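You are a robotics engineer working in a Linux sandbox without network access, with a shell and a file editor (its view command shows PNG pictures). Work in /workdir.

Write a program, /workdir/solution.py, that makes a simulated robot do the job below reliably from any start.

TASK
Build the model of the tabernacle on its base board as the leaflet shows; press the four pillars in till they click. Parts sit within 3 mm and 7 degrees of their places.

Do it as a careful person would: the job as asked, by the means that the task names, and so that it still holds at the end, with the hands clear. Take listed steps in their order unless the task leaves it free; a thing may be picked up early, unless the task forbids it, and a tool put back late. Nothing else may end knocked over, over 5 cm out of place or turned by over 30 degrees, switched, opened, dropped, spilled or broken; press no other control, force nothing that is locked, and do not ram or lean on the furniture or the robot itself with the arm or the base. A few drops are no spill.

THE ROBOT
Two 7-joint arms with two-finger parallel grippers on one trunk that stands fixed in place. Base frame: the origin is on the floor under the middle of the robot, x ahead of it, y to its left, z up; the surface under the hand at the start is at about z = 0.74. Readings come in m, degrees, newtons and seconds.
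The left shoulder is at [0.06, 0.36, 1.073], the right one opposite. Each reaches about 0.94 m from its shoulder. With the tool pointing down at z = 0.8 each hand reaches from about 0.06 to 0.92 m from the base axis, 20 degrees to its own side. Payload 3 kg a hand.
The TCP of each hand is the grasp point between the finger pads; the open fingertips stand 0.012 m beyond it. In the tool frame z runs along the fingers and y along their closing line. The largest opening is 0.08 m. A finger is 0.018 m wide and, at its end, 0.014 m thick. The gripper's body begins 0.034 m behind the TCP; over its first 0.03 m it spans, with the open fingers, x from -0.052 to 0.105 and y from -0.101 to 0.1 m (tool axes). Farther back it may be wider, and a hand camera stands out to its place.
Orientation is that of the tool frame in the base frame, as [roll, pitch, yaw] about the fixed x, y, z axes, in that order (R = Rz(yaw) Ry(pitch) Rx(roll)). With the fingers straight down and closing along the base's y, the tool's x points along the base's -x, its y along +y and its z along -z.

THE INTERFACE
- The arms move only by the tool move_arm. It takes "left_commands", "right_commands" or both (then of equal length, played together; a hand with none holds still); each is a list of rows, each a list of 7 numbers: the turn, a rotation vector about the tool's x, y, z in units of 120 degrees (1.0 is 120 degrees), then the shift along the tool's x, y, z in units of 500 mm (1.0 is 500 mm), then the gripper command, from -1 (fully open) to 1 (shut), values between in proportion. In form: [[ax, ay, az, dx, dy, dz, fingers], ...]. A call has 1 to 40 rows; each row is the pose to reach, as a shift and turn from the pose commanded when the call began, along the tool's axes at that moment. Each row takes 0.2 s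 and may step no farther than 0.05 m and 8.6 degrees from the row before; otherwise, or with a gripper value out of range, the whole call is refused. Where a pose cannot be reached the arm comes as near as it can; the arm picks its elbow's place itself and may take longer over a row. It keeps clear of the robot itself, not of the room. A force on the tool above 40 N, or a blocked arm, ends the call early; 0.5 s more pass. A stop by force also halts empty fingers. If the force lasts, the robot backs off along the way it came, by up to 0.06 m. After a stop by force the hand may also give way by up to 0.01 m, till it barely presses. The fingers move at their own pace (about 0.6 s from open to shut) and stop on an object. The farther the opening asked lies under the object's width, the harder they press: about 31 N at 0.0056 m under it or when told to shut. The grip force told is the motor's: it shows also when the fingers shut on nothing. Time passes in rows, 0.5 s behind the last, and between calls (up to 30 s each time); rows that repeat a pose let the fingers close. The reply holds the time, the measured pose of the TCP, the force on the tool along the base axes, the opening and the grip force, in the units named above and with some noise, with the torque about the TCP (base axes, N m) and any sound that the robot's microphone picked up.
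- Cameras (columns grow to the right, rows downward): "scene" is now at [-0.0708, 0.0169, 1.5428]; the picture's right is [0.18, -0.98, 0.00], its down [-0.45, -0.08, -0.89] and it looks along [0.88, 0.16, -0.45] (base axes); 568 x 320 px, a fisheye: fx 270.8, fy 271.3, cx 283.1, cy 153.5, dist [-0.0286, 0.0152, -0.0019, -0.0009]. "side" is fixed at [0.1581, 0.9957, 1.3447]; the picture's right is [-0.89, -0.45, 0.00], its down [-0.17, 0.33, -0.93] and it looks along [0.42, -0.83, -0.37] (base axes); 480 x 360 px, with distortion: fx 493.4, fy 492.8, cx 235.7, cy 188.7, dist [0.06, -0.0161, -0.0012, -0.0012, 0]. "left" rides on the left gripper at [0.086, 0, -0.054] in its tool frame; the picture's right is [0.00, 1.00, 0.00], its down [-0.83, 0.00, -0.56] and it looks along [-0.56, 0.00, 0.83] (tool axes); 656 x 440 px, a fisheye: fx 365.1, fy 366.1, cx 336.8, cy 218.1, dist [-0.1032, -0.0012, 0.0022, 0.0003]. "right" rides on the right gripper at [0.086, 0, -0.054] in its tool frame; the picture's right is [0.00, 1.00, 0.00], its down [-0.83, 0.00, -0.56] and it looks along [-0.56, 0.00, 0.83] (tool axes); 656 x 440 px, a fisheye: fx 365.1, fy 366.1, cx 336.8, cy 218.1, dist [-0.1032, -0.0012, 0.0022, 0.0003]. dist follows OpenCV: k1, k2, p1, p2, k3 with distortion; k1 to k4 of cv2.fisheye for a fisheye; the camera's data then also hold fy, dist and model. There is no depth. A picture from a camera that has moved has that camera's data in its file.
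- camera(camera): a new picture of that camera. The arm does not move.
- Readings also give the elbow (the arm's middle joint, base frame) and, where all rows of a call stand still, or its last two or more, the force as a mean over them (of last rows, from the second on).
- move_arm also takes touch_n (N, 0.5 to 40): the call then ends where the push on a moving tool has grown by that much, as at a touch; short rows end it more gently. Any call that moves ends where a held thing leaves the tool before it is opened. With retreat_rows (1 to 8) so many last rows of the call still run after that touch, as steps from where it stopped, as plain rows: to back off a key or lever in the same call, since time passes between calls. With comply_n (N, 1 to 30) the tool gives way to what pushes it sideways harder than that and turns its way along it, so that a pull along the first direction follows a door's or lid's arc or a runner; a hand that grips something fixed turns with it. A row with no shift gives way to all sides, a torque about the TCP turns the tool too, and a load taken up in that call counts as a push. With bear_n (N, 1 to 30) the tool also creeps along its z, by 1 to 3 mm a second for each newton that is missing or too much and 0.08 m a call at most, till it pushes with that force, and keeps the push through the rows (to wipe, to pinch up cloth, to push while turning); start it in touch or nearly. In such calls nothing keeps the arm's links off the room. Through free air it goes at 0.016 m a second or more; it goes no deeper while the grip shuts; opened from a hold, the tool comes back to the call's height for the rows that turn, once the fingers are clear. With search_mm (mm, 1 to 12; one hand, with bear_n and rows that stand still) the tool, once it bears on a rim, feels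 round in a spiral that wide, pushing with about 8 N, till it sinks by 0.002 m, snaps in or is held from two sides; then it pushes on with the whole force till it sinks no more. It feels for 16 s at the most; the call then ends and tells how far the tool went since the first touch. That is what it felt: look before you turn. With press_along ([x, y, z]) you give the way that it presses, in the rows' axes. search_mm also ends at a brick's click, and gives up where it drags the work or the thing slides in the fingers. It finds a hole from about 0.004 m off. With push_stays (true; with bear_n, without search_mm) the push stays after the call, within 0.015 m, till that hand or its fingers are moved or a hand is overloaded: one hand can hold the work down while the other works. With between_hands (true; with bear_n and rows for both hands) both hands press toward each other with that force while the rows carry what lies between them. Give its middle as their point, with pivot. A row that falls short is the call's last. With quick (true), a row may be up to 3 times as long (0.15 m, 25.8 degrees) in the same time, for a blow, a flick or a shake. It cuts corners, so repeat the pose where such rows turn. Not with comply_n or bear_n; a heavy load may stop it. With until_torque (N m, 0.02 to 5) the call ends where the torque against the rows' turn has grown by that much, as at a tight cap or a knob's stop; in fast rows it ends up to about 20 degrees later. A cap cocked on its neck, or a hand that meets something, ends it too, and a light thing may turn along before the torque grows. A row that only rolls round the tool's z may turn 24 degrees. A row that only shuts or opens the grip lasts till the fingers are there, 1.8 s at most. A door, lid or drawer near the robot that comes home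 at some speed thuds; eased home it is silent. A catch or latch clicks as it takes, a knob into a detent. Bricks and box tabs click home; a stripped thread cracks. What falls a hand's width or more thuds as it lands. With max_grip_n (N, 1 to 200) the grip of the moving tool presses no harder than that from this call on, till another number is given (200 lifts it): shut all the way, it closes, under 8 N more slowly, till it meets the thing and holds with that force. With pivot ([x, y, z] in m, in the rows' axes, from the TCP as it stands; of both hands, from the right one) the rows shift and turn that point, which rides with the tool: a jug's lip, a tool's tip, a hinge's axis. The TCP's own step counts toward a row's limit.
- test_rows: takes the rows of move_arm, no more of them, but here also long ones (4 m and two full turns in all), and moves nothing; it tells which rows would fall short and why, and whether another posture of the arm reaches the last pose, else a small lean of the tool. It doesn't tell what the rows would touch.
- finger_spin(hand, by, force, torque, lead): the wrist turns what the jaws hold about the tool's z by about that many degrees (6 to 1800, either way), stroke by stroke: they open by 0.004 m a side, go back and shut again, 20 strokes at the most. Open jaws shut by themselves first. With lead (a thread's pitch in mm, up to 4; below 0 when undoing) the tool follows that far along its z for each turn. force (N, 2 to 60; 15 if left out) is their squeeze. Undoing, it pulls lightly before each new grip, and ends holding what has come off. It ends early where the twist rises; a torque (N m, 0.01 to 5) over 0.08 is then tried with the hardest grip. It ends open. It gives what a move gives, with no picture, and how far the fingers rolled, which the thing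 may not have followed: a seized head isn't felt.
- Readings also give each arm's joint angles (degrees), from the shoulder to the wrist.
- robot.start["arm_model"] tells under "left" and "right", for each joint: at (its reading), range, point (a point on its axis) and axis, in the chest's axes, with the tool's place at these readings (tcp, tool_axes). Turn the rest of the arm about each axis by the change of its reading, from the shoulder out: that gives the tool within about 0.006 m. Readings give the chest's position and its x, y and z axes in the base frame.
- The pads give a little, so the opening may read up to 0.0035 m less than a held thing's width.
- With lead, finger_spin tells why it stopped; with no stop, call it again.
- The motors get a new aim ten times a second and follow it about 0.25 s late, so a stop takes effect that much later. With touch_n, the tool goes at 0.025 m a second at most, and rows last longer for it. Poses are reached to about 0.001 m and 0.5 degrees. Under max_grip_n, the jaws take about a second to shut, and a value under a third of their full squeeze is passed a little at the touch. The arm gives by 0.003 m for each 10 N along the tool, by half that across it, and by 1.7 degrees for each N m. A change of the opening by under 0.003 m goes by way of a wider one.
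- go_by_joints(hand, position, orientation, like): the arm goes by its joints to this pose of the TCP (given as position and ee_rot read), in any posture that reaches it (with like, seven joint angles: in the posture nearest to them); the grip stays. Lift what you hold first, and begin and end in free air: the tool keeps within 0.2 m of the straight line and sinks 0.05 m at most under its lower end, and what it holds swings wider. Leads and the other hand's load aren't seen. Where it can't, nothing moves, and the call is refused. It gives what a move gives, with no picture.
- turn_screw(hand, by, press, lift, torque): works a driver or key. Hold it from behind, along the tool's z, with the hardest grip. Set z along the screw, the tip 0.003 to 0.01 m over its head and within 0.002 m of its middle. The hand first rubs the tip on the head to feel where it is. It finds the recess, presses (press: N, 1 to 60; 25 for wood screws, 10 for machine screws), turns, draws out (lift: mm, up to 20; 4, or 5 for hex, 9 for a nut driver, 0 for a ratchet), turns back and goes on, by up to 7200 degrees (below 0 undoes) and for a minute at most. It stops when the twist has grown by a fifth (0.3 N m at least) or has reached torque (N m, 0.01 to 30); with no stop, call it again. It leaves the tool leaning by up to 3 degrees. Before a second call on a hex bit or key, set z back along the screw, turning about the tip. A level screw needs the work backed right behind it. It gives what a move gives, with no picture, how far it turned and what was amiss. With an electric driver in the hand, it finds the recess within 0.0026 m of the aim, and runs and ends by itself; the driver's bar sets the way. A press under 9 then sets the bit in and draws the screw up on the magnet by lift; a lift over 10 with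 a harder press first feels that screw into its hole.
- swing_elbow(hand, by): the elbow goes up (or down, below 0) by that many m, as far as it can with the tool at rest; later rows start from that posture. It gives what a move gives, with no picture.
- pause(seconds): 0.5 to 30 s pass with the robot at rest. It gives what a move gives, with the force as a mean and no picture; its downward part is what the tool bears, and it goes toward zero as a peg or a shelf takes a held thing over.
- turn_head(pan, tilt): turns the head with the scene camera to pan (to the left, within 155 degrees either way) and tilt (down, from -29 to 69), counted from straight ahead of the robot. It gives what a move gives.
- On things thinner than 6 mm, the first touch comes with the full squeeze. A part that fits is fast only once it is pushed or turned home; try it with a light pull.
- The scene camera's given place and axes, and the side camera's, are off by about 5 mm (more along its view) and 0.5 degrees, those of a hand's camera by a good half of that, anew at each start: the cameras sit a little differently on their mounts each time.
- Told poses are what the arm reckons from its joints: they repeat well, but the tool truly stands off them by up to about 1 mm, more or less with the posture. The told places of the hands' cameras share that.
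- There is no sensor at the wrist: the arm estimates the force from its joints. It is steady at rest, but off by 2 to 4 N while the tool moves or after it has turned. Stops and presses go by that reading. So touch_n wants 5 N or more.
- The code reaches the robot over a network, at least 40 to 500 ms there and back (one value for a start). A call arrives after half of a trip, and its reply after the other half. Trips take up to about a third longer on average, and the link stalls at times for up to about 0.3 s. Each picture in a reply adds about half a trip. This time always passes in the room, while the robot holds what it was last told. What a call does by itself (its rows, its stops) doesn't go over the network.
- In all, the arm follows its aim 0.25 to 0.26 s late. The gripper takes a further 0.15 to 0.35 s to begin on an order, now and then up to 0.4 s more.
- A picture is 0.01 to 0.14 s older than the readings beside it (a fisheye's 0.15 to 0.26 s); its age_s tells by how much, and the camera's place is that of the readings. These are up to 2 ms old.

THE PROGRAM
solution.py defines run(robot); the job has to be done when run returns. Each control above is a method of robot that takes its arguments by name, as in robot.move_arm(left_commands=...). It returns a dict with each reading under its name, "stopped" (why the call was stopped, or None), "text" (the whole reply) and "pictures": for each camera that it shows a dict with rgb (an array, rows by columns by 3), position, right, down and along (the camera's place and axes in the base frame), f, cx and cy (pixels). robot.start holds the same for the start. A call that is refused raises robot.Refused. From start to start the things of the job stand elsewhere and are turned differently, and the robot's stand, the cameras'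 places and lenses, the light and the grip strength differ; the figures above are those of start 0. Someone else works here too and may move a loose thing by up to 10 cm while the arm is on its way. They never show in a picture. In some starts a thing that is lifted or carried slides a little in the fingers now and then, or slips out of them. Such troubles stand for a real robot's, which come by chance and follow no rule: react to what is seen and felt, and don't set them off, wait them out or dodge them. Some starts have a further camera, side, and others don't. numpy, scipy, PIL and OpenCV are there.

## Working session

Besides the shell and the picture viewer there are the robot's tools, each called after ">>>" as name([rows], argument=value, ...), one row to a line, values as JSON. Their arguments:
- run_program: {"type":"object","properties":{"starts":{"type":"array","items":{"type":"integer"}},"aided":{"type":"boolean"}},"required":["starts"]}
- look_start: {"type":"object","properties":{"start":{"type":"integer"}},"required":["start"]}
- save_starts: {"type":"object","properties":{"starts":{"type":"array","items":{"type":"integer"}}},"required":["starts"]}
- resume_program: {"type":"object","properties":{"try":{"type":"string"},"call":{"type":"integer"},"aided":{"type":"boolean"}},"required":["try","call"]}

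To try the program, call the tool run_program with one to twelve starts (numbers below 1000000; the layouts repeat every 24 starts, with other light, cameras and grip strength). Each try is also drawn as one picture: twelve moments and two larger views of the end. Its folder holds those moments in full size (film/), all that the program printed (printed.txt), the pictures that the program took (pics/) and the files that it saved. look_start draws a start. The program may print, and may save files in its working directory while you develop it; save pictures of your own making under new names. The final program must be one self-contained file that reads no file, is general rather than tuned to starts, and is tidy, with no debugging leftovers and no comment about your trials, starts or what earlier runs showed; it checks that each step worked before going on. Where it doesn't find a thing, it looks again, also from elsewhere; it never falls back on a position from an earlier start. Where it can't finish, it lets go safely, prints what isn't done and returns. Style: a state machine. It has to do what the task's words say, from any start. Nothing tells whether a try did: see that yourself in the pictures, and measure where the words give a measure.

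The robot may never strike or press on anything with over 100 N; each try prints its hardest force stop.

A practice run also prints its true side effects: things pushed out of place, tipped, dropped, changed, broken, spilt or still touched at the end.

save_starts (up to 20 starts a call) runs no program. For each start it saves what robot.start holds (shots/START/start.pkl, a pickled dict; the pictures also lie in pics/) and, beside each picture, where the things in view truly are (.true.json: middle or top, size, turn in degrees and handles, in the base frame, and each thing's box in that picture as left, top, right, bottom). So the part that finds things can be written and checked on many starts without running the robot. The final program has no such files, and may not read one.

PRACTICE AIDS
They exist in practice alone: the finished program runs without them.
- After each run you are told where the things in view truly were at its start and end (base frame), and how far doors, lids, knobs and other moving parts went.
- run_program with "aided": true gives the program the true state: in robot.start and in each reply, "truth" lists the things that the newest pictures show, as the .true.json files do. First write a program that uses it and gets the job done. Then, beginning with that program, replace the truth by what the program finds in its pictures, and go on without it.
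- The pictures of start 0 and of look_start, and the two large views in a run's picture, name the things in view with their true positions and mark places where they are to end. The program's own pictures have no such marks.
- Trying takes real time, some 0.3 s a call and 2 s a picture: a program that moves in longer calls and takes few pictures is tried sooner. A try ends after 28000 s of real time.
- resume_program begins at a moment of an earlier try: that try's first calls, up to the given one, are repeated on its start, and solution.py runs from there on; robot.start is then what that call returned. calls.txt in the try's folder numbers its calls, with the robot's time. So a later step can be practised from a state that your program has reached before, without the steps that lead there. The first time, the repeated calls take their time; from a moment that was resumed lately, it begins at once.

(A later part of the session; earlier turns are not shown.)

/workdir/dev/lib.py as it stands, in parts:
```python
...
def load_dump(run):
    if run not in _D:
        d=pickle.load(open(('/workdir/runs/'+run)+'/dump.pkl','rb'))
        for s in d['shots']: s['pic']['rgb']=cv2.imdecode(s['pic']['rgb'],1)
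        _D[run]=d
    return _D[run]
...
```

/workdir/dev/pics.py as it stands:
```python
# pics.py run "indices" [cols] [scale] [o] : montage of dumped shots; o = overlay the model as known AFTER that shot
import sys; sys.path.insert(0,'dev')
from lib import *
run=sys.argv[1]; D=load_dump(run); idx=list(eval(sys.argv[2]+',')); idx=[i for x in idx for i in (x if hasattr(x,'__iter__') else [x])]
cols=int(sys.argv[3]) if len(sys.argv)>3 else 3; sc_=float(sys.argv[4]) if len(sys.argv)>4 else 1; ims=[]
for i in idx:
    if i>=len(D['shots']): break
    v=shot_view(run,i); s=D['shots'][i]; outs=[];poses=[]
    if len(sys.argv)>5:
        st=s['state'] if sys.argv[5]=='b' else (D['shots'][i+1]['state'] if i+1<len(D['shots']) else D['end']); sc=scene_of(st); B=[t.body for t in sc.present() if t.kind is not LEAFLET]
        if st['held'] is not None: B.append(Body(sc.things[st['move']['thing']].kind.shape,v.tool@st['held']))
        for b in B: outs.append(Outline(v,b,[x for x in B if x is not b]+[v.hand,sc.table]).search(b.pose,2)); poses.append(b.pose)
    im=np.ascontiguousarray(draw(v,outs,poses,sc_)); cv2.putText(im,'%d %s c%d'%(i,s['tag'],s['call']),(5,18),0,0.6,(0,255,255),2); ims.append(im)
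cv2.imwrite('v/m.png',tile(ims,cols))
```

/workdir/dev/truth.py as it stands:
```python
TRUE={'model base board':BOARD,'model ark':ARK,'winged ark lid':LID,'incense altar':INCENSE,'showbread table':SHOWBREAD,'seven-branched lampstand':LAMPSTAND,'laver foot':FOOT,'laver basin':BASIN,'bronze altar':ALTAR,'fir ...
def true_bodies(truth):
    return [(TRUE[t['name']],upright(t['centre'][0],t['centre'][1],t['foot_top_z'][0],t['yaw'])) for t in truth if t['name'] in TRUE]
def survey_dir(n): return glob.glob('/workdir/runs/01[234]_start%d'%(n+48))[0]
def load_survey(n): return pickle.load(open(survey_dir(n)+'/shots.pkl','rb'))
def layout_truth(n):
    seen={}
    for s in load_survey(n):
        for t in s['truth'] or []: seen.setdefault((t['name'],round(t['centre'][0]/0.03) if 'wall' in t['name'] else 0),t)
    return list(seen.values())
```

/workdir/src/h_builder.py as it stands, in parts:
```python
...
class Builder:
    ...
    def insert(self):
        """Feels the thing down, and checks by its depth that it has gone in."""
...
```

>>> run_program(starts=[102,112,115,117,107,110,111,113,109,116], aided=true)

```text
start 102: the program ran to its end; ended at 18 s after 13 calls; force stops 0; side effects: none; picture: runs/028_start102/film.png
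truly, at the start (base frame, m): model base board middle [0.751, -0.101, 0.755], turned -89.0 degrees; model ark middle [0.573, 0.118, 0.752], turned 168.0 degrees; winged ark lid middle [0.629, -0.492, 0.753], turned 132.0 degrees; incense altar middle [0.644, -0.245, 0.757], turned -139.0 degrees; showbread table middle [0.631, -0.097, 0.756], turned 54.0 degrees; seven-branched lampstand middle [0.805, -0.372, 0.764], turned 52.0 degrees; laver foot middle [0.578, -0.032, 0.753], turned -114.0 degrees; laver basin middle [0.93, -0.441, 0.749], turned 121.0 degrees; bronze altar middle [0.711, -0.351, 0.757], turned 82.0 degrees; fire grate middle [0.562, -0.198, 0.754], turned -165.0 degrees; end wall panel middle [0.716, 0.161, 0.783], turned -83.0 degrees; short wall panel middle [0.647, 0.153, 0.783], turned -83.0 degrees; short wall panel middle [0.751, 0.165, 0.783], turned -83.0 degrees; long wall panel middle [0.681, 0.157, 0.783], turned -83.0 degrees; long wall panel middle [0.785, 0.17, 0.783], turned -83.0 degrees; purple veil panel middle [0.82, 0.174, 0.78], turned -83.0 degrees
truly, at the end (base frame, m): model base board middle [0.751, -0.101, 0.755], turned -89.0 degrees; model ark middle [0.573, 0.118, 0.752], turned 168.0 degrees; winged ark lid middle [0.629, -0.492, 0.753], turned 132.0 degrees; incense altar middle [0.644, -0.245, 0.757], turned -139.0 degrees; showbread table middle [0.631, -0.097, 0.756], turned 54.0 degrees; seven-branched lampstand middle [0.805, -0.372, 0.764], turned 52.0 degrees; laver foot middle [0.578, -0.032, 0.753], turned -114.0 degrees; laver basin middle [0.93, -0.441, 0.749], turned 121.0 degrees; bronze altar middle [0.711, -0.351, 0.757], turned 82.0 degrees; fire grate middle [0.562, -0.198, 0.754], turned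 -165.0 degrees; end wall panel middle [0.716, 0.161, 0.783], turned -83.0 degrees; short wall panel middle [0.647, 0.153, 0.783], turned -83.0 degrees; short wall panel middle [0.751, 0.165, 0.783], turned -83.0 degrees; long wall panel middle [0.681, 0.157, 0.783], turned -83.0 degrees; long wall panel middle [0.785, 0.17, 0.783], turned -83.0 degrees; purple veil panel middle [0.82, 0.174, 0.78], turned -83.0 degrees
[13] the board or the leaflet is not found
Traceback (most recent call last):
  File "solution.py", line 2370, in run
    try: b.run()
         ~~~~~^^
  File "solution.py", line 1858, in run
    state = getattr(self, state.value)()
  File "solution.py", line 2343, in g
    r=f(s)
  File "solution.py", line 1923, in survey
    if not scene.find_table(self.views):
           ~~~~~~~~~~~~~~~~^^^^^^^^^^^^
  File "solution.py", line 1114, in find_table
    patches = plan.patches(cv2.medianBlur(plan.gain, 5) > 0.22)
                           ~~~~~~~~~~~~~~^^^^^^^^^^^^^^
cv2.error: OpenCV(4.12.0) :-1: error: (-5:Bad argument) in function 'medianBlur'
> Overload resolution failed:
>  - src is not a numpy array, neither a scalar
>  - Expected Ptr<cv::UMat> for argument 'src'


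calls 13 sim 18 s real 22 s open seats 20

start 112: the program ran to its end; ended at 1375 s after 1070 calls; force stops 0; side effects: none; picture: runs/028_start112/film.png
truly, at the start (base frame, m): model base board middle [0.747, -0.178, 0.755], turned -86.0 degrees; model ark middle [0.595, -0.022, 0.752], turned 149.0 degrees; winged ark lid middle [0.812, -0.477, 0.753], turned 138.0 degrees; incense altar middle [0.577, -0.259, 0.757], turned -32.0 degrees; showbread table middle [0.627, -0.209, 0.756], turned -108.0 degrees; seven-branched lampstand middle [0.594, -0.128, 0.764], turned 129.0 degrees; laver foot middle [0.834, 0.175, 0.753], turned -131.0 degrees; laver basin middle [0.904, -0.476, 0.749], turned 160.0 degrees; bronze altar middle [0.753, -0.489, 0.757], turned -117.0 degrees; fire grate middle [0.555, -0.333, 0.754], turned -115.0 degrees; end wall panel middle [0.636, 0.094, 0.783], turned -90.0 degrees; short wall panel middle [0.566, 0.094, 0.783], turned -90.0 degrees; short wall panel middle [0.671, 0.093, 0.783], turned -90.0 degrees; long wall panel middle [0.601, 0.094, 0.783], turned -90.0 degrees; long wall panel middle [0.706, 0.093, 0.783], turned -90.0 degrees; purple veil panel middle [0.741, 0.093, 0.78], turned -90.0 degrees
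truly, at the end (base frame, m): model base board middle [0.706, -0.179, 0.755], turned -86.0 degrees; model ark middle [0.697, -0.053, 0.767], turned -86.0 degrees; winged ark lid middle [0.697, -0.053, 0.786], turned 94.0 degrees; incense altar middle [0.712, -0.127, 0.767], turned 4.0 degrees; showbread table middle [0.721, -0.182, 0.768], turned -85.0 degrees; seven-branched lampstand middle [0.657, -0.192, 0.773], turned 94.0 degrees; laver foot middle [0.713, -0.277, 0.768], turned -98.0 degrees; laver basin middle [0.714, -0.277, 0.784], turned 58.0 degrees; bronze altar middle [0.718, -0.328, 0.772], turned -86.0 degrees; fire grate middle [0.718, -0.327, 0.792], turned -86.0 degrees; end wall panel middle [0.694, -0.016, 0.798], turned -176.0 degrees; short wall panel middle [0.745, -0.05, 0.798], turned -86.0 degrees; short wall panel middle [0.645, -0.058, 0.8], turned -86.0 degrees; long wall panel middle [0.804, -0.16, 0.754], turned -86.0 degrees; long wall panel middle [0.604, -0.175, 0.754], turned -86.0 degrees; purple veil panel middle [0.606, -0.292, 0.761], turned 97.0 degrees
[435] the laver basin does not sit right
[969] a move ended early: the red screen does not go in
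[1049] a move ended early: the red screen does not go in
[1055] a move ended early: the panel rack is not where it was
[1059] a move ended early: the panel rack is not where it was
[1063] a move ended early: the panel rack is not where it was
not done: red screen, purple veil
calls 1070 sim 1375 s real 1662 s open seats 2

start 115: the program ran to its end; ended at 1599 s after 1121 calls; force stops 0; side effects: none; picture: runs/028_start115/film.png
truly, at the start (base frame, m): model base board middle [0.756, -0.161, 0.755], turned -88.0 degrees; model ark middle [0.572, -0.246, 0.752], turned 92.0 degrees; winged ark lid middle [0.578, -0.366, 0.753], turned -163.0 degrees; incense altar middle [0.633, -0.105, 0.757], turned -39.0 degrees; showbread table middle [0.618, -0.059, 0.756], turned 57.0 degrees; seven-branched lampstand middle [0.813, -0.406, 0.764], turned 13.0 degrees; laver foot middle [0.861, 0.121, 0.753], turned 79.0 degrees; laver basin middle [0.772, -0.469, 0.749], turned 179.0 degrees; bronze altar middle [0.916, -0.474, 0.757], turned 36.0 degrees; fire grate middle [0.588, -0.552, 0.754], turned -3.0 degrees; end wall panel middle [0.655, 0.13, 0.783], turned -83.0 degrees; short wall panel middle [0.586, 0.122, 0.783], turned -83.0 degrees; short wall panel middle [0.69, 0.135, 0.783], turned -83.0 degrees; long wall panel middle [0.62, 0.126, 0.783], turned -83.0 degrees; long wall panel middle [0.724, 0.139, 0.783], turned -83.0 degrees; purple veil panel middle [0.759, 0.143, 0.78], turned -83.0 degrees
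truly, at the end (base frame, m): model base board middle [0.715, -0.161, 0.755], turned -88.0 degrees; model ark middle [0.711, -0.036, 0.767], turned 92.0 degrees; winged ark lid middle [0.711, -0.036, 0.786], turned -88.0 degrees; incense altar middle [0.713, -0.11, 0.772], turned -88.0 degrees; showbread table middle [0.735, -0.164, 0.771], turned 92.0 degrees; seven-branched lampstand middle [0.696, -0.166, 0.779], turned 92.0 degrees; laver foot middle [0.719, -0.258, 0.768], turned 66.0 degrees; laver basin middle [0.72, -0.258, 0.784], turned -161.0 degrees; bronze altar middle [0.721, -0.31, 0.772], turned 2.0 degrees; fire grate middle [0.721, -0.31, 0.792], turned 2.0 degrees; end wall panel middle [0.709, 0.003, 0.798], turned -178.0 degrees; short wall panel middle [0.664, -0.037, 0.798], turned -88.0 degrees; short wall panel middle [0.756, -0.033, 0.798], turned -88.0 degrees; long wall panel middle [0.761, -0.148, 0.798], turned -88.0 degrees; long wall panel middle [0.668, -0.152, 0.798], turned -88.0 degrees; purple veil panel middle [0.712, -0.08, 0.81], turned -178.0 degrees
[948] a move ended early: the long wall does not go in
calls 1121 sim 1599 s real 1761 s open seats 0

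start 117: the program ran to its end; ended at 1486 s after 1021 calls; force stops 0; side effects: none; picture: runs/028_start117/film.png
truly, at the start (base frame, m): model base board middle [0.759, -0.167, 0.755], turned -91.0 degrees; model ark middle [0.629, -0.315, 0.752], turned 137.0 degrees; winged ark lid middle [0.682, -0.452, 0.753], turned -155.0 degrees; incense altar middle [0.647, -0.113, 0.757], turned 80.0 degrees; showbread table middle [0.583, -0.071, 0.756], turned -62.0 degrees; seven-branched lampstand middle [0.799, -0.488, 0.764], turned -135.0 degrees; laver foot middle [0.624, -0.024, 0.753], turned -97.0 degrees; laver basin middle [0.613, -0.522, 0.749], turned -132.0 degrees; bronze altar middle [0.624, -0.192, 0.757], turned -163.0 degrees; fire grate middle [0.889, -0.481, 0.754], turned 179.0 degrees; end wall panel middle [0.704, 0.118, 0.783], turned -96.0 degrees; short wall panel middle [0.635, 0.125, 0.783], turned -96.0 degrees; short wall panel middle [0.739, 0.114, 0.783], turned -96.0 degrees; long wall panel middle [0.67, 0.121, 0.783], turned -96.0 degrees; long wall panel middle [0.774, 0.11, 0.783], turned -96.0 degrees; purple veil panel middle [0.809, 0.107, 0.78], turned -96.0 degrees
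truly, at the end (base frame, m): model base board middle [0.717, -0.167, 0.755], turned -91.0 degrees; model ark middle [0.72, -0.041, 0.767], turned 89.0 degrees; winged ark lid middle [0.72, -0.042, 0.786], turned -91.0 degrees; incense altar middle [0.718, -0.114, 0.772], turned 89.0 degrees; showbread table middle [0.738, -0.171, 0.771], turned -91.0 degrees; seven-branched lampstand middle [0.698, -0.171, 0.779], turned -91.0 degrees; laver foot middle [0.716, -0.264, 0.768], turned -98.0 degrees; laver basin middle [0.716, -0.263, 0.784], turned -105.0 degrees; bronze altar middle [0.715, -0.315, 0.772], turned 179.0 degrees; fire grate middle [0.716, -0.315, 0.792], turned 179.0 degrees; end wall panel middle [0.721, -0.003, 0.798], turned 179.0 degrees; short wall panel middle [0.766, -0.042, 0.798], turned -91.0 degrees; short wall panel middle [0.674, -0.04, 0.798], turned -91.0 degrees; long wall panel middle [0.764, -0.155, 0.798], turned -91.0 degrees; long wall panel middle [0.672, -0.154, 0.798], turned 89.0 degrees; purple veil panel middle [0.719, -0.085, 0.81], turned 179.0 degrees
[401] the leaflet does not stand as it was seen
[855] the long wall left the hand
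calls 1021 sim 1486 s real 1563 s open seats 0

start 107: the program ran to its end; ended at 1416 s after 1011 calls; force stops 0; side effects: none; picture: runs/028_start107/film.png
truly, at the start (base frame, m): model base board middle [0.734, -0.116, 0.755], turned -92.0 degrees; model ark middle [0.597, 0.063, 0.752], turned -138.0 degrees; winged ark lid middle [0.702, -0.462, 0.753], turned 64.0 degrees; incense altar middle [0.597, -0.263, 0.757], turned 143.0 degrees; showbread table middle [0.753, -0.371, 0.756], turned 61.0 degrees; seven-branched lampstand middle [0.58, -0.072, 0.764], turned 157.0 degrees; laver foot middle [0.563, 0.207, 0.753], turned -90.0 degrees; laver basin middle [0.878, -0.461, 0.749], turned -15.0 degrees; bronze altar middle [0.801, -0.454, 0.757], turned -65.0 degrees; fire grate middle [0.595, -0.161, 0.754], turned 50.0 degrees; end wall panel middle [0.699, 0.186, 0.783], turned -90.0 degrees; short wall panel middle [0.629, 0.185, 0.783], turned -90.0 degrees; short wall panel middle [0.734, 0.186, 0.783], turned -90.0 degrees; long wall panel middle [0.664, 0.186, 0.783], turned -90.0 degrees; long wall panel middle [0.769, 0.186, 0.783], turned -90.0 degrees; purple veil panel middle [0.804, 0.186, 0.78], turned -90.0 degrees
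truly, at the end (base frame, m): model base board middle [0.692, -0.117, 0.755], turned -92.0 degrees; model ark middle [0.696, 0.009, 0.767], turned -92.0 degrees; winged ark lid middle [0.697, 0.009, 0.786], turned 88.0 degrees; incense altar middle [0.693, -0.065, 0.772], turned 178.0 degrees; showbread table middle [0.712, -0.121, 0.771], turned 88.0 degrees; seven-branched lampstand middle [0.672, -0.12, 0.779], turned 88.0 degrees; laver foot middle [0.69, -0.213, 0.768], turned -106.0 degrees; laver basin middle [0.69, -0.213, 0.784], turned -166.0 degrees; bronze altar middle [0.688, -0.265, 0.772], turned -2.0 degrees; fire grate middle [0.689, -0.265, 0.792], turned -2.0 degrees; end wall panel middle [0.697, 0.047, 0.798], turned 178.0 degrees; short wall panel middle [0.65, 0.011, 0.798], turned -92.0 degrees; short wall panel middle [0.742, 0.008, 0.798], turned -92.0 degrees; long wall panel middle [0.739, -0.106, 0.798], turned -92.0 degrees; long wall panel middle [0.647, -0.104, 0.798], turned -92.0 degrees; purple veil panel middle [0.694, -0.034, 0.81], turned 178.0 degrees
[242] the ark is not where it was
[393] a move ended early: the laver foot is not where it was
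[397] a move ended early: the laver foot is not where it was
[417] the leaflet is not where it was
[442] the leaflet does not stand as it was seen
calls 1011 sim 1416 s real 1489 s open seats 0

start 110: the program ran to its end; ended at 1743 s after 1210 calls; force stops 0; side effects: none; picture: runs/028_start110/film.png
truly, at the start (base frame, m): model base board middle [0.756, -0.161, 0.755], turned -90.0 degrees; model ark middle [0.596, 0.055, 0.752], turned 78.0 degrees; winged ark lid middle [0.689, -0.389, 0.753], turned 162.0 degrees; incense altar middle [0.615, -0.276, 0.757], turned -86.0 degrees; showbread table middle [0.549, -0.28, 0.756], turned 139.0 degrees; seven-branched lampstand middle [0.747, -0.391, 0.764], turned -42.0 degrees; laver foot middle [0.645, -0.086, 0.753], turned 47.0 degrees; laver basin middle [0.567, -0.464, 0.749], turned -109.0 degrees; bronze altar middle [0.877, -0.499, 0.757], turned -77.0 degrees; fire grate middle [0.568, -0.343, 0.754], turned -80.0 degrees; end wall panel middle [0.757, 0.139, 0.783], turned -94.0 degrees; short wall panel middle [0.688, 0.144, 0.783], turned -94.0 degrees; short wall panel middle [0.792, 0.137, 0.783], turned -94.0 degrees; long wall panel middle [0.723, 0.142, 0.783], turned -94.0 degrees; long wall panel middle [0.827, 0.134, 0.783], turned -94.0 degrees; purple veil panel middle [0.862, 0.131, 0.78], turned -94.0 degrees
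truly, at the end (base frame, m): model base board middle [0.715, -0.162, 0.755], turned -90.0 degrees; model ark middle [0.716, -0.036, 0.767], turned 90.0 degrees; winged ark lid middle [0.717, -0.037, 0.786], turned -90.0 degrees; incense altar middle [0.716, -0.11, 0.772], turned -90.0 degrees; showbread table middle [0.736, -0.166, 0.771], turned 90.0 degrees; seven-branched lampstand middle [0.709, -0.166, 0.772], turned 90.0 degrees; laver foot middle [0.715, -0.259, 0.768], turned 30.0 degrees; laver basin middle [0.715, -0.259, 0.784], turned -119.0 degrees; bronze altar middle [0.715, -0.311, 0.772], turned -90.0 degrees; fire grate middle [0.715, -0.31, 0.792], turned -90.0 degrees; end wall panel middle [0.716, 0.002, 0.798], turned 180.0 degrees; short wall panel middle [0.765, -0.037, 0.798], turned -90.0 degrees; short wall panel middle [0.667, -0.036, 0.798], turned -90.0 degrees; long wall panel middle [0.826, -0.131, 0.753], turned -90.0 degrees; long wall panel middle [0.666, -0.15, 0.798], turned -90.0 degrees; purple veil panel middle [0.713, -0.16, 0.803], turned 158.0 degrees
[896] a move ended early: the long wall does not go in
[1099] a move ended early: the red screen does not go in
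[1188] a move ended early: the red screen does not go in
[1194] a move ended early: the panel rack is not where it was
[1198] a move ended early: the panel rack is not where it was
[1202] a move ended early: the panel rack is not where it was
not done: red screen, purple veil
calls 1210 sim 1743 s real 2072 s open seats 2

start 111: the program ran to its end; ended at 1187 s after 863 calls; force stops 0; side effects: none; picture: runs/028_start111/film.png
truly, at the start (base frame, m): model base board middle [0.76, -0.167, 0.755], turned -90.0 degrees; model ark middle [0.612, -0.133, 0.752], turned 93.0 degrees; winged ark lid middle [0.564, -0.229, 0.753], turned 142.0 degrees; incense altar middle [0.584, -0.277, 0.757], turned -140.0 degrees; showbread table middle [0.576, -0.35, 0.756], turned 100.0 degrees; seven-branched lampstand middle [0.55, -0.116, 0.764], turned 50.0 degrees; laver foot middle [0.643, 0.001, 0.753], turned 175.0 degrees; laver basin middle [0.632, -0.298, 0.749], turned -100.0 degrees; bronze altar middle [0.597, -0.457, 0.757], turned 104.0 degrees; fire grate middle [0.628, -0.191, 0.754], turned -53.0 degrees; end wall panel middle [0.67, 0.105, 0.783], turned -93.0 degrees; short wall panel middle [0.6, 0.108, 0.783], turned -93.0 degrees; short wall panel middle [0.705, 0.103, 0.783], turned -93.0 degrees; long wall panel middle [0.635, 0.107, 0.783], turned -93.0 degrees; long wall panel middle [0.74, 0.102, 0.783], turned -93.0 degrees; purple veil panel middle [0.775, 0.1, 0.78], turned -93.0 degrees
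truly, at the end (base frame, m): model base board middle [0.718, -0.167, 0.755], turned -90.0 degrees; model ark middle [0.718, -0.041, 0.767], turned 90.0 degrees; winged ark lid middle [0.718, -0.041, 0.786], turned 90.0 degrees; incense altar middle [0.718, -0.115, 0.772], turned -90.0 degrees; showbread table middle [0.739, -0.171, 0.771], turned 90.0 degrees; seven-branched lampstand middle [0.699, -0.171, 0.779], turned 90.0 degrees; laver foot middle [0.719, -0.264, 0.768], turned 164.0 degrees; laver basin middle [0.719, -0.263, 0.784], turned -100.0 degrees; bronze altar middle [0.719, -0.316, 0.772], turned 0.0 degrees; fire grate middle [0.72, -0.315, 0.792], turned -180.0 degrees; end wall panel middle [0.718, -0.003, 0.798], turned -180.0 degrees; short wall panel middle [0.764, -0.04, 0.798], turned -90.0 degrees; short wall panel middle [0.672, -0.041, 0.798], turned -90.0 degrees; long wall panel middle [0.765, -0.154, 0.798], turned -90.0 degrees; long wall panel middle [0.672, -0.155, 0.798], turned -90.0 degrees; purple veil panel middle [0.719, -0.084, 0.81], turned -180.0 degrees
[131] the laver foot left the hand
calls 863 sim 1187 s real 1237 s open seats 0

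start 113: the program ran to its end; ended at 1260 s after 953 calls; force stops 0; side effects: none; picture: runs/028_start113/film.png
truly, at the start (base frame, m): model base board middle [0.725, -0.156, 0.755], turned -87.0 degrees; model ark middle [0.594, -0.044, 0.752], turned 2.0 degrees; winged ark lid middle [0.812, -0.4, 0.753], turned -85.0 degrees; incense altar middle [0.569, -0.323, 0.757], turned 93.0 degrees; showbread table middle [0.792, -0.512, 0.756], turned 143.0 degrees; seven-branched lampstand middle [0.57, -0.514, 0.764], turned -163.0 degrees; laver foot middle [0.586, 0.011, 0.753], turned 113.0 degrees; laver basin middle [0.757, -0.415, 0.749], turned -25.0 degrees; bronze altar middle [0.598, -0.213, 0.757], turned -8.0 degrees; fire grate middle [0.693, -0.454, 0.754], turned 16.0 degrees; end wall panel middle [0.763, 0.133, 0.783], turned -87.0 degrees; short wall panel middle [0.693, 0.129, 0.783], turned -87.0 degrees; short wall panel middle [0.798, 0.135, 0.783], turned -87.0 degrees; long wall panel middle [0.728, 0.131, 0.783], turned -87.0 degrees; long wall panel middle [0.833, 0.136, 0.783], turned -87.0 degrees; purple veil panel middle [0.868, 0.138, 0.78], turned -87.0 degrees
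truly, at the end (base frame, m): model base board middle [0.684, -0.156, 0.755], turned -86.0 degrees; model ark middle [0.675, -0.03, 0.767], turned -86.0 degrees; winged ark lid middle [0.676, -0.031, 0.786], turned -86.0 degrees; incense altar middle [0.68, -0.103, 0.772], turned -176.0 degrees; showbread table middle [0.704, -0.158, 0.771], turned -86.0 degrees; seven-branched lampstand middle [0.664, -0.161, 0.779], turned -86.0 degrees; laver foot middle [0.691, -0.252, 0.768], turned 103.0 degrees; laver basin middle [0.691, -0.252, 0.784], turned 0.0 degrees; bronze altar middle [0.694, -0.304, 0.772], turned 4.0 degrees; fire grate middle [0.694, -0.304, 0.792], turned 4.0 degrees; end wall panel middle [0.672, 0.008, 0.798], turned -176.0 degrees; short wall panel middle [0.629, -0.033, 0.798], turned -86.0 degrees; short wall panel middle [0.721, -0.027, 0.798], turned -86.0 degrees; long wall panel middle [0.728, -0.14, 0.798], turned -86.0 degrees; long wall panel middle [0.637, -0.147, 0.798], turned -86.0 degrees; purple veil panel middle [0.678, -0.074, 0.81], turned -176.0 degrees
[371] the ark lid is not where it was
calls 953 sim 1260 s real 1401 s open seats 0

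start 109: the program ran to its end; ended at 1551 s after 954 calls; force stops 0; side effects: none; picture: runs/028_start109/film.png
truly, at the start (base frame, m): model base board middle [0.753, -0.152, 0.755], turned -93.0 degrees; model ark middle [0.622, -0.179, 0.752], turned 9.0 degrees; winged ark lid middle [0.574, -0.173, 0.753], turned 37.0 degrees; incense altar middle [0.618, -0.094, 0.757], turned 118.0 degrees; showbread table middle [0.671, -0.54, 0.756], turned 165.0 degrees; seven-branched lampstand middle [0.691, -0.37, 0.764], turned -178.0 degrees; laver foot middle [0.585, -0.055, 0.753], turned 47.0 degrees; laver basin middle [0.785, -0.409, 0.749], turned 147.0 degrees; bronze altar middle [0.567, -0.262, 0.757], turned 132.0 degrees; fire grate middle [0.884, -0.45, 0.754], turned -90.0 degrees; end wall panel middle [0.715, 0.129, 0.783], turned -81.0 degrees; short wall panel middle [0.646, 0.117, 0.783], turned -81.0 degrees; short wall panel middle [0.749, 0.134, 0.783], turned -81.0 degrees; long wall panel middle [0.68, 0.123, 0.783], turned -81.0 degrees; long wall panel middle [0.784, 0.14, 0.783], turned -81.0 degrees; purple veil panel middle [0.818, 0.146, 0.78], turned -81.0 degrees
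truly, at the end (base frame, m): model base board middle [0.71, -0.153, 0.755], turned -93.0 degrees; model ark middle [0.717, -0.027, 0.767], turned 87.0 degrees; winged ark lid middle [0.717, -0.028, 0.786], turned 87.0 degrees; incense altar middle [0.713, -0.101, 0.772], turned 88.0 degrees; showbread table middle [0.73, -0.158, 0.771], turned -93.0 degrees; seven-branched lampstand middle [0.69, -0.156, 0.779], turned -93.0 degrees; laver foot middle [0.706, -0.25, 0.768], turned 30.0 degrees; laver basin middle [0.706, -0.249, 0.784], turned 161.0 degrees; bronze altar middle [0.703, -0.301, 0.772], turned 87.0 degrees; fire grate middle [0.704, -0.301, 0.792], turned -93.0 degrees; end wall panel middle [0.719, 0.011, 0.798], turned -3.0 degrees; short wall panel middle [0.763, -0.029, 0.798], turned -93.0 degrees; short wall panel middle [0.671, -0.025, 0.798], turned -93.0 degrees; long wall panel middle [0.757, -0.143, 0.798], turned -93.0 degrees; long wall panel middle [0.665, -0.139, 0.798], turned -93.0 degrees; purple veil panel middle [0.714, -0.071, 0.81], turned 177.0 degrees
[842] the red screen does not stand as it was seen
calls 954 sim 1551 s real 1577 s open seats 0

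start 116: the program ran to its end; ended at 1382 s after 902 calls; force stops 0; side effects: none; picture: runs/028_start116/film.png
truly, at the start (base frame, m): model base board middle [0.731, -0.144, 0.755], turned -91.0 degrees; model ark middle [0.594, -0.105, 0.752], turned -75.0 degrees; winged ark lid middle [0.832, -0.428, 0.753], turned 109.0 degrees; incense altar middle [0.621, -0.24, 0.757], turned 75.0 degrees; showbread table middle [0.573, -0.554, 0.756], turned -6.0 degrees; seven-branched lampstand middle [0.631, -0.394, 0.764], turned -80.0 degrees; laver foot middle [0.566, -0.248, 0.753], turned -119.0 degrees; laver basin middle [0.768, -0.428, 0.749], turned -65.0 degrees; bronze altar middle [0.848, -0.534, 0.757], turned -66.0 degrees; fire grate middle [0.786, -0.503, 0.754], turned -143.0 degrees; end wall panel middle [0.655, 0.13, 0.783], turned -81.0 degrees; short wall panel middle [0.586, 0.119, 0.783], turned -81.0 degrees; short wall panel middle [0.69, 0.135, 0.783], turned -81.0 degrees; long wall panel middle [0.621, 0.125, 0.783], turned -81.0 degrees; long wall panel middle [0.724, 0.14, 0.783], turned -81.0 degrees; purple veil panel middle [0.759, 0.145, 0.78], turned -81.0 degrees
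truly, at the end (base frame, m): model base board middle [0.688, -0.144, 0.755], turned -91.0 degrees; model ark middle [0.692, -0.018, 0.767], turned -91.0 degrees; winged ark lid middle [0.692, -0.019, 0.786], turned 89.0 degrees; incense altar middle [0.689, -0.091, 0.772], turned 89.0 degrees; showbread table middle [0.709, -0.148, 0.771], turned 89.0 degrees; seven-branched lampstand middle [0.669, -0.147, 0.779], turned 89.0 degrees; laver foot middle [0.687, -0.241, 0.768], turned -138.0 degrees; laver basin middle [0.687, -0.24, 0.784], turned 147.0 degrees; bronze altar middle [0.685, -0.292, 0.772], turned -1.0 degrees; fire grate middle [0.686, -0.292, 0.792], turned -91.0 degrees; end wall panel middle [0.693, 0.02, 0.798], turned -2.0 degrees; short wall panel middle [0.737, -0.019, 0.798], turned -91.0 degrees; short wall panel middle [0.646, -0.017, 0.798], turned -92.0 degrees; long wall panel middle [0.735, -0.133, 0.798], turned -91.0 degrees; long wall panel middle [0.643, -0.131, 0.798], turned -91.0 degrees; purple veil panel middle [0.691, -0.062, 0.81], turned 179.0 degrees
[94] the bronze altar is not where it was
[465] the leaflet is not where it was
[492] the leaflet does not stand as it was seen
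calls 902 sim 1381 s real 1542 s open seats 0
```

```bash
cd /workdir; head -30 runs/028_start102/log.txt | cut -c1-160; python3 dev/lg.py 028_start112 600 1070 | cut -c1-900; python3 dev/lg.py 028_start110 780 1210 | cut -c1-900
```

```text
SURVEY call 0 t 0
   pic 0 call 4
   pic 1 call 10
   pic 2 call 13
   locate share 0.62
   locate share 0.50
   locate share 0.11
   fit base board  r8 q0.63 [-2.9  1.1 -2.3] [-0.2  0.2  0.8] n1336
   fit base board  r8 q0.36 [ 2.7 -0.6 -1.7] [ 0.2 -0.1  0.9] n1389
SETBACK the board or the leaflet is not found
SURVEY call 13 t 18
Traceback (most recent call last):
  File "solution.py", line 2370, in run
    try: b.run()
         ~~~~~^^
  File "solution.py", line 1858, in run
    state = getattr(self, state.value)()
  File "solution.py", line 2343, in g
    r=f(s)
  File "solution.py", line 1923, in survey
    if not scene.find_table(self.views):
           ~~~~~~~~~~~~~~~~^^^^^^^^^^^^
  File "solution.py", line 1114, in find_table
    patches = plan.patches(cv2.medianBlur(plan.gain, 5) > 0.22)
                           ~~~~~~~~~~~~~~^^^^^^^^^^^^^^
cv2.error: OpenCV(4.12.0) :-1: error: (-5:Bad argument) in function 'medianBlur'
> Overload resolution failed:
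>  - src is not a numpy array, neither a scalar
>  - Expected Ptr<cv::UMat> for argument 'src'

 [-0.1 0 13.9] [0.1 0.1 6.6] <call 622 heard: snap> [-0.6 -0.1 -0.5]
627 right pillar seat cost 0.0 slant 0 [-0.5 -0.1 14.2] <call 655 touch heard: snap> [-0.3 0.2 -1.3]
660 right short wall seat cost 0.6 slant 0 [-0.1 0 12.4] [0.6 0.1 0.4]
692 right long wall seat cost 0.5 slant 0 [-0.5 -0.1 12.6] [0.3 -0.8 0.7]
722 right end wall seat cost 0.7 slant 0 [0.2 0.2 13.1] [0.3 0.2 1.2]
755 left short wall seat cost 0.6 slant 0 [0.1 0.1 13.] [-0.2 0.8 1.1]
790 right long wall seat cost 1.2 slant 5 [0.2 -0.1 13.7] [0.5 -0.3 1.1]
826 left purple veil SLIDE cost 3.4 slant 0
846 right red screen seat cost 1.5 slant 0 <call 871 touch heard: pop, pop> [0.2 0 78.2] [-0.7 0 78.6] <call 880 touch heard: snap> <call 882 touch heard: pop> [0.2 0.3 77.1] <call 887 heard: snap, pop, pop> <call 889 heard: pop> [-1. 0.8 11.6] [0.5 -0.5 10.9] [0.7 0.2 12.1] [-0.8 0 11.3] [-0.2 0.7 12.] [-0.2 -0.8 12.4] [1.8 0.4 12.3] [-0.9 0.2 12.9] [-0.3 1.8 12.6] [-0.2 -2. 12.1] !!SETBACK a move ended early: the red screen does not go in RECOVER969 [-1.5 -0.1 14.3] [0.3 -0.2 12.4] [-0.3 0.2 12.3] [1.4 -0.4 12.1] [-1.1 0.1 12.1] [0.2 0.5 12.2] [0.6 -1.1 11.8] [2.3 -0.7 12.1] [-0.9 0 11.6] [0 1.4 12.3] [0.5 -1.7 11.8] !!SETBACK a move ended early: the red screen does not go in RECOVER1049 !!SETBACK a move ended early: the panel rack is not where it was RECOVER1055 !!SETBACK a move ended early: the panel rack is not where it was RECOVER1059 !!SETBACK a move ended early: the panel rack is
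 [0.2 1. 8.] [0.5 -0.7 9.6] [1.2 -0.7 9.8] [-0.3 -1.2 10] [0.8 1.4 9.2] [0.5 -0.8 10.2] [1.3 -0.4 10.4] [-1.1 -0.3 9.8] [0.5 2.6 9.1] [0.5 -1.2 10.4] !!SETBACK a move ended early: the long wall does not go in RECOVER896 [-0.9 0.4 12.5] [0.5 0.9 8.7] [0.1 0.7 9.6] [1.3 0.4 9.6] [-0.4 1.1 1.6]
950 left purple veil SLIDE cost 3.5 slant 0
973 right red screen seat cost 3.9 slant 11 <call 996 touch heard: pop> [0.5 -0.1 88.5] [0.6 0.3 88.3] <call 1005 touch heard: pop> <call 1006 touch heard: snap> <call 1007 touch heard: pop, pop, pop> [1.5 -0.5 19.3] [0.3 0.5 12.9] [-0.1 -0.3 11.8] [1.4 -0.6 11.9] [-0.4 0.1 12.4] [0.2 0.3 13.1] [0.4 -1.2 12.7] [1.8 0.3 12.5] [-1.7 0.5 13.1] [0.4 1.1 13.] [0.5 -1.9 12.6] !!SETBACK a move ended early: the red screen does not go in RECOVER1099 [0.9 0.1 16.9] [1. 0.1 12.9] [0.3 -0.4 13.2] [1.2 -0.1 12.8] [-0.9 -0.9 12.3] [0.6 0.7 12.8] [0.4 -1.4 12.8] [2.2 0 13.2] [-1.1 -0.3 12.1] [1.2 1.3 12.4] [0.7 -1.9 12.6] !!SETBACK a move ended early: the red screen does not go in RECOVER1188 !!SETBACK a move ended early: the panel rack is not where it was RECOVER1194 !!SETBACK a move ended early: the panel rack is not where it was RECOVER1198 !!SETBACK a move ended early: the panel rack is not where i
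```

```bash
cd /workdir; python3 dev/lg.py 028_start112 826 892 f | cut -c1-700; echo; python3 dev/lg.py 028_start110 973 1008 f | cut -c1-700
```

```text
CHOOSE 826 => left purple veil SLIDE cost 3.4 slant 0 open 14/22 at [741.2 93.3 745.6] to [637.1 94.1 745.8] (0s);
APPROACH 826 |p139 panel rack r5 q0.91 [-0.8 -0.8 -0.4] [0.1 -0.2 0] n558; purple veil r2 q0.79 [0.1 0 0] [0 0 0] n136; purple veil r2 q0.07 [0.1 0.1 -0.1] [-1. 0 0.1] n130; purple veil r2 q0.07 [0.1 0 -0.1] [0.6 0 -0.1] n140; red screen r2 q0.86 [0 -0.2 -0.2] [0 0 0] n107; red screen r2 q0.86 [0 -0.3 -0.2] [3.8 0 0] n107; red screen r2 q0.86 [0 -0.1 -0.3] [-3.9 0 0] n106;
GRASP 834 |p140 panel rack r2 q0.92 [0.1 -0.2 0.2] [0 0 0] n570; purple veil r2 q0.77 [0 -0.1 -0.2] [-0.1 0 -0.1] n119; shut 13.3 for 14.0;
SLIDE 841 |p141 panel rack r7 q0.94 [0.1 0.4 0] [0 0.1 -0.2] n536;
CHOOSE 846 => right red screen seat cost 1.5 slant 0 open 14/22 at [671.3 92.7 745.3] to [710.5 -236.7 773.8] (0s);
APPROACH 846 |p142 panel rack r5 q0.89 [0.2 0.8 0.3] [-0.1 0.1 0] n414; red screen r2 q0.09 [-0.1 0 0] [0.2 0 0] n137; red screen r2 q0.09 [-0.2 0 0] [-0.4 0 0] n132; red screen r2 q0.73 [-0.1 0.1 -0.1] [-0.3 0 -0.1] n143; purple veil r2 q0.79 [-0.4 0 -0.2] [0 0 0.1] n99; purple veil r2 q0.79 [-0.4 -0.1 -0.2] [3.9 0 0.1] n99; purple veil r2 q0.75 [-0.4 0.1 0] [-3.8 0 0.1] n98;
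GRASP 856 |p143 panel rack r2 q0.94 [0 -0.1 -0.1] [0 0.1 0] n396; red screen r2 q0.79 [-0.1 0 0.1] [0.1 0 -0.1] n142; shut 12.9 for 14.0;
CARRY 862 |p144 B r2 q0.74 [0.2 0 0.2] [0 0.1 0] n222; red screen hand r2 q0.73 [0.2 -0.1 -0.1] [0 -0.4 0.1] n114;
ALIGN 868 call 871 move_arm touch heard: pop, pop; feel -> [0.2 0 78.2] F [-1. -0.6 -0.9] gap 12.9; |p145 B r2 q0.69 [-0.1 -0.2 0] [0 0 0] n231; red screen hand r2 q0.68 [-0.2 -0.1 0.1] [0.2 1. 0.1] n115; red screen hand r4 q0.69 [-0.1 -0.1 0] [0.2 1.2 0.2] n115; red screen hand r4 q0.69 [-0.3 -0.1 -3.9] [0.2 1.1 0.2] n115; red screen hand r4 q0.59 [-1.1 -0.1 -5.4] [0 3.3 0.1] n113; red screen hand r4 q0.46 [2.3 -0.3 -10.2] [-0.2 1.1 0.1] n110; feel -> [-0.7 0 78.6] F [0.2 0.1 1.1] gap 12.9; |p146 B r2 q0.62 [-0.2 0.3 -0.2] [-0.1 0.1 0] n349; B r1 q0.62 [-0.2 0.3 -0.2] [-0.1 0.1 0] n348; B r4 q0.62 [-0.2 0.3 -0.2] [-0.1 0.1 0] n346; red screen hand r2 q0.68 [-0.4 0 0.1] [0 0.9 0.2] n114; red
INSERT 886 call 887 move_arm stopped: heard: snap, pop, pop; call 889 move_arm stopped: heard: pop; feel -> [-1. 0.8 11.6] F [9. -2.6 9.6] gap 12.9;


CHOOSE 973 => right red screen seat cost 3.9 slant 11 open 14/17 at [673. 145. 746.4] to [714.8 -220.8 774.8] (0s);
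APPROACH 973 |p162 panel rack r5 q0.88 [0 1. -0.1] [0 0 0.1] n347; red screen r2 q0.12 [-0.5 -0.1 0] [0.6 0 0.1] n120; red screen r2 q0.07 [-0.6 0 -0.1] [-0.4 0 0] n179; red screen r2 q0.77 [-0.5 0.2 -0.1] [-0.4 0 -0.3] n130; purple veil r2 q0.80 [0.1 0 -0.1] [-0.1 0 0.1] n106; purple veil r2 q0.44 [0.1 0 -0.2] [3.5 0 0.6] n104; purple veil r2 q0.26 [0 0.4 0.1] [-1.9 0 0] n94;
GRASP 982 |p163 panel rack r2 q0.94 [0.1 0 0.2] [0 0 0] n315; red screen r2 q0.79 [-0.1 0.1 0] [0.1 0 0.1] n132; shut 13.3 for 14.0;
CARRY 988 |p164 B r2 q0.48 [-0.8 0.2 -0.1] [0 0.1 0] n296; B r1 q0.49 [-0.8 0.2 -0.1] [0 0.1 0] n298; B r4 q0.48 [-0.8 0.2 -0.1] [0 0.1 0] n303; red screen hand r2 q0.58 [0.3 0 0.4] [-0.1 -0.4 -0.1] n117; red screen hand r4 q0.59 [0.2 0 0.6] [-0.1 -0.4 -0.1] n117; red screen hand r4 q0.61 [-1.4 0 -1.7] [-0.1 0.1 -0.1] n118; red screen hand r4 q0.61 [-2.2 0.1 -5.4] [-0.1 0.1 -0.2] n117; red screen hand r4 q0.60 [-3. 0.1 -9.2] [-0.1 0.1 -0.2] n117;
ALIGN 994 call 996 move_arm touch heard: pop; feel -> [0.5 -0.1 88.5] F [-1. -2.1 -0.7] gap 13.3; |p165 B r2 q0.59 [0.2 0.6 -0.1] [0.1 0.1 0] n207; B r1 q0.59 [0.2 0.6 0] [0.1 0.1 0] n207; B r4 q0.60 [0.2 0.6 0] [0.1 0.1 0] n204; red screen hand r2 q0.58 [0.3 -0.1 0.4] [-0.2 -0.4 0] n121; red screen hand r4 q0.60 [0.1 0 0.9] [-0.1 -0.4 0] n119; red screen hand r4 q0.61 [-1.4 0.1 -1.4] [-0.1 0 0] n119; red screen hand r4 q0.61 [-2.1 0.1 -5.2] [-0.1 0 -0.1] n119; red screen hand r4 q0.41 [-2.4 0 -7.4] [0 3.7 -0.1] n119; feel -> [0.6 0.3 88.3] F [1.1 0.6 -0.5] gap 13.3; |p166 B r2 q0.64 [0 -0.2 -0.1] [0 0 0] n190; red screen hand r2 q0.58 [0.4 -0.1 0.5] [0 -0.6 0] n117; red screen hand r4 q0.59
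```

```bash
cd /workdir; python3 dev/pics.py 028_start112 "143,144,145,147" 2 1.0; cp v/m.png v/m1.png; python3 dev/pics.py 028_start110 "163,164,165,167" 2 1.0
```

```text
(no output)
```

View /workdir/v/m1.png

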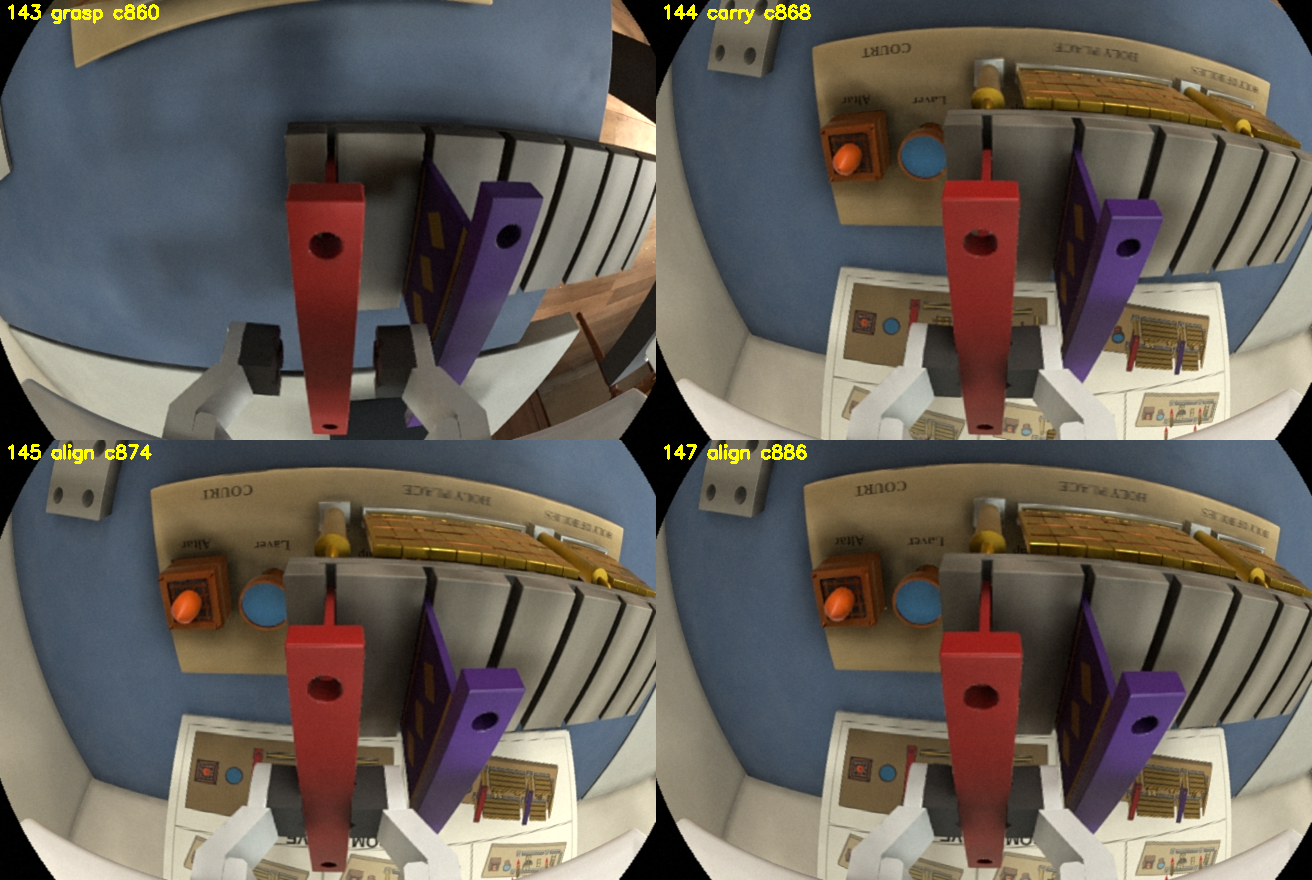

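```bash
cd /workdir; export OMP_NUM_THREADS=1 OPENBLAS_NUM_THREADS=1; python3 - <<'EOF'
import sys; sys.path.insert(0,'dev')
from lib import *
D=load_dump('028_start102'); e=D['end']; print(e['low'],e['high'],e['bal']); 
for F,h in zip(*e['room']): print(F[:3,3],h)
print([(t[0],t[1][:3,3]) for t in e['things']])
for s in D['shots']: print(s['side'],s['p'])
EOF
python3 dev/pics.py 028_start102 "0,1,2" 3 0.75
```

```text
[ 0.527 -0.431] [0.794 0.256] [[array([0.94 , 1.037, 1.023]), array([0.937, 1.036, 1.027])], [array([1.008, 1.027, 0.964])]]
[ 0.787 -0.088  0.725] [0.26  0.344 0.015]
[0.727 0.656 0.725] [0.3   0.4   0.015]
[ 0.6   -0.538  1.25 ] [0.8  0.1  1.25]
[ 0.027 -0.501  1.25 ] [0.37 0.1  1.25]
[1.152 0.    1.25 ] [0.1  1.   1.25]
[0.598 0.319 0.79 ] [0.011 0.009 0.05 ]
[('base board', array([ 0.748, -0.104,  0.738]))]
left [0.577 0.079 0.972]
right [ 0.577 -0.15   0.972]
right [ 0.577 -0.36   0.972]
```

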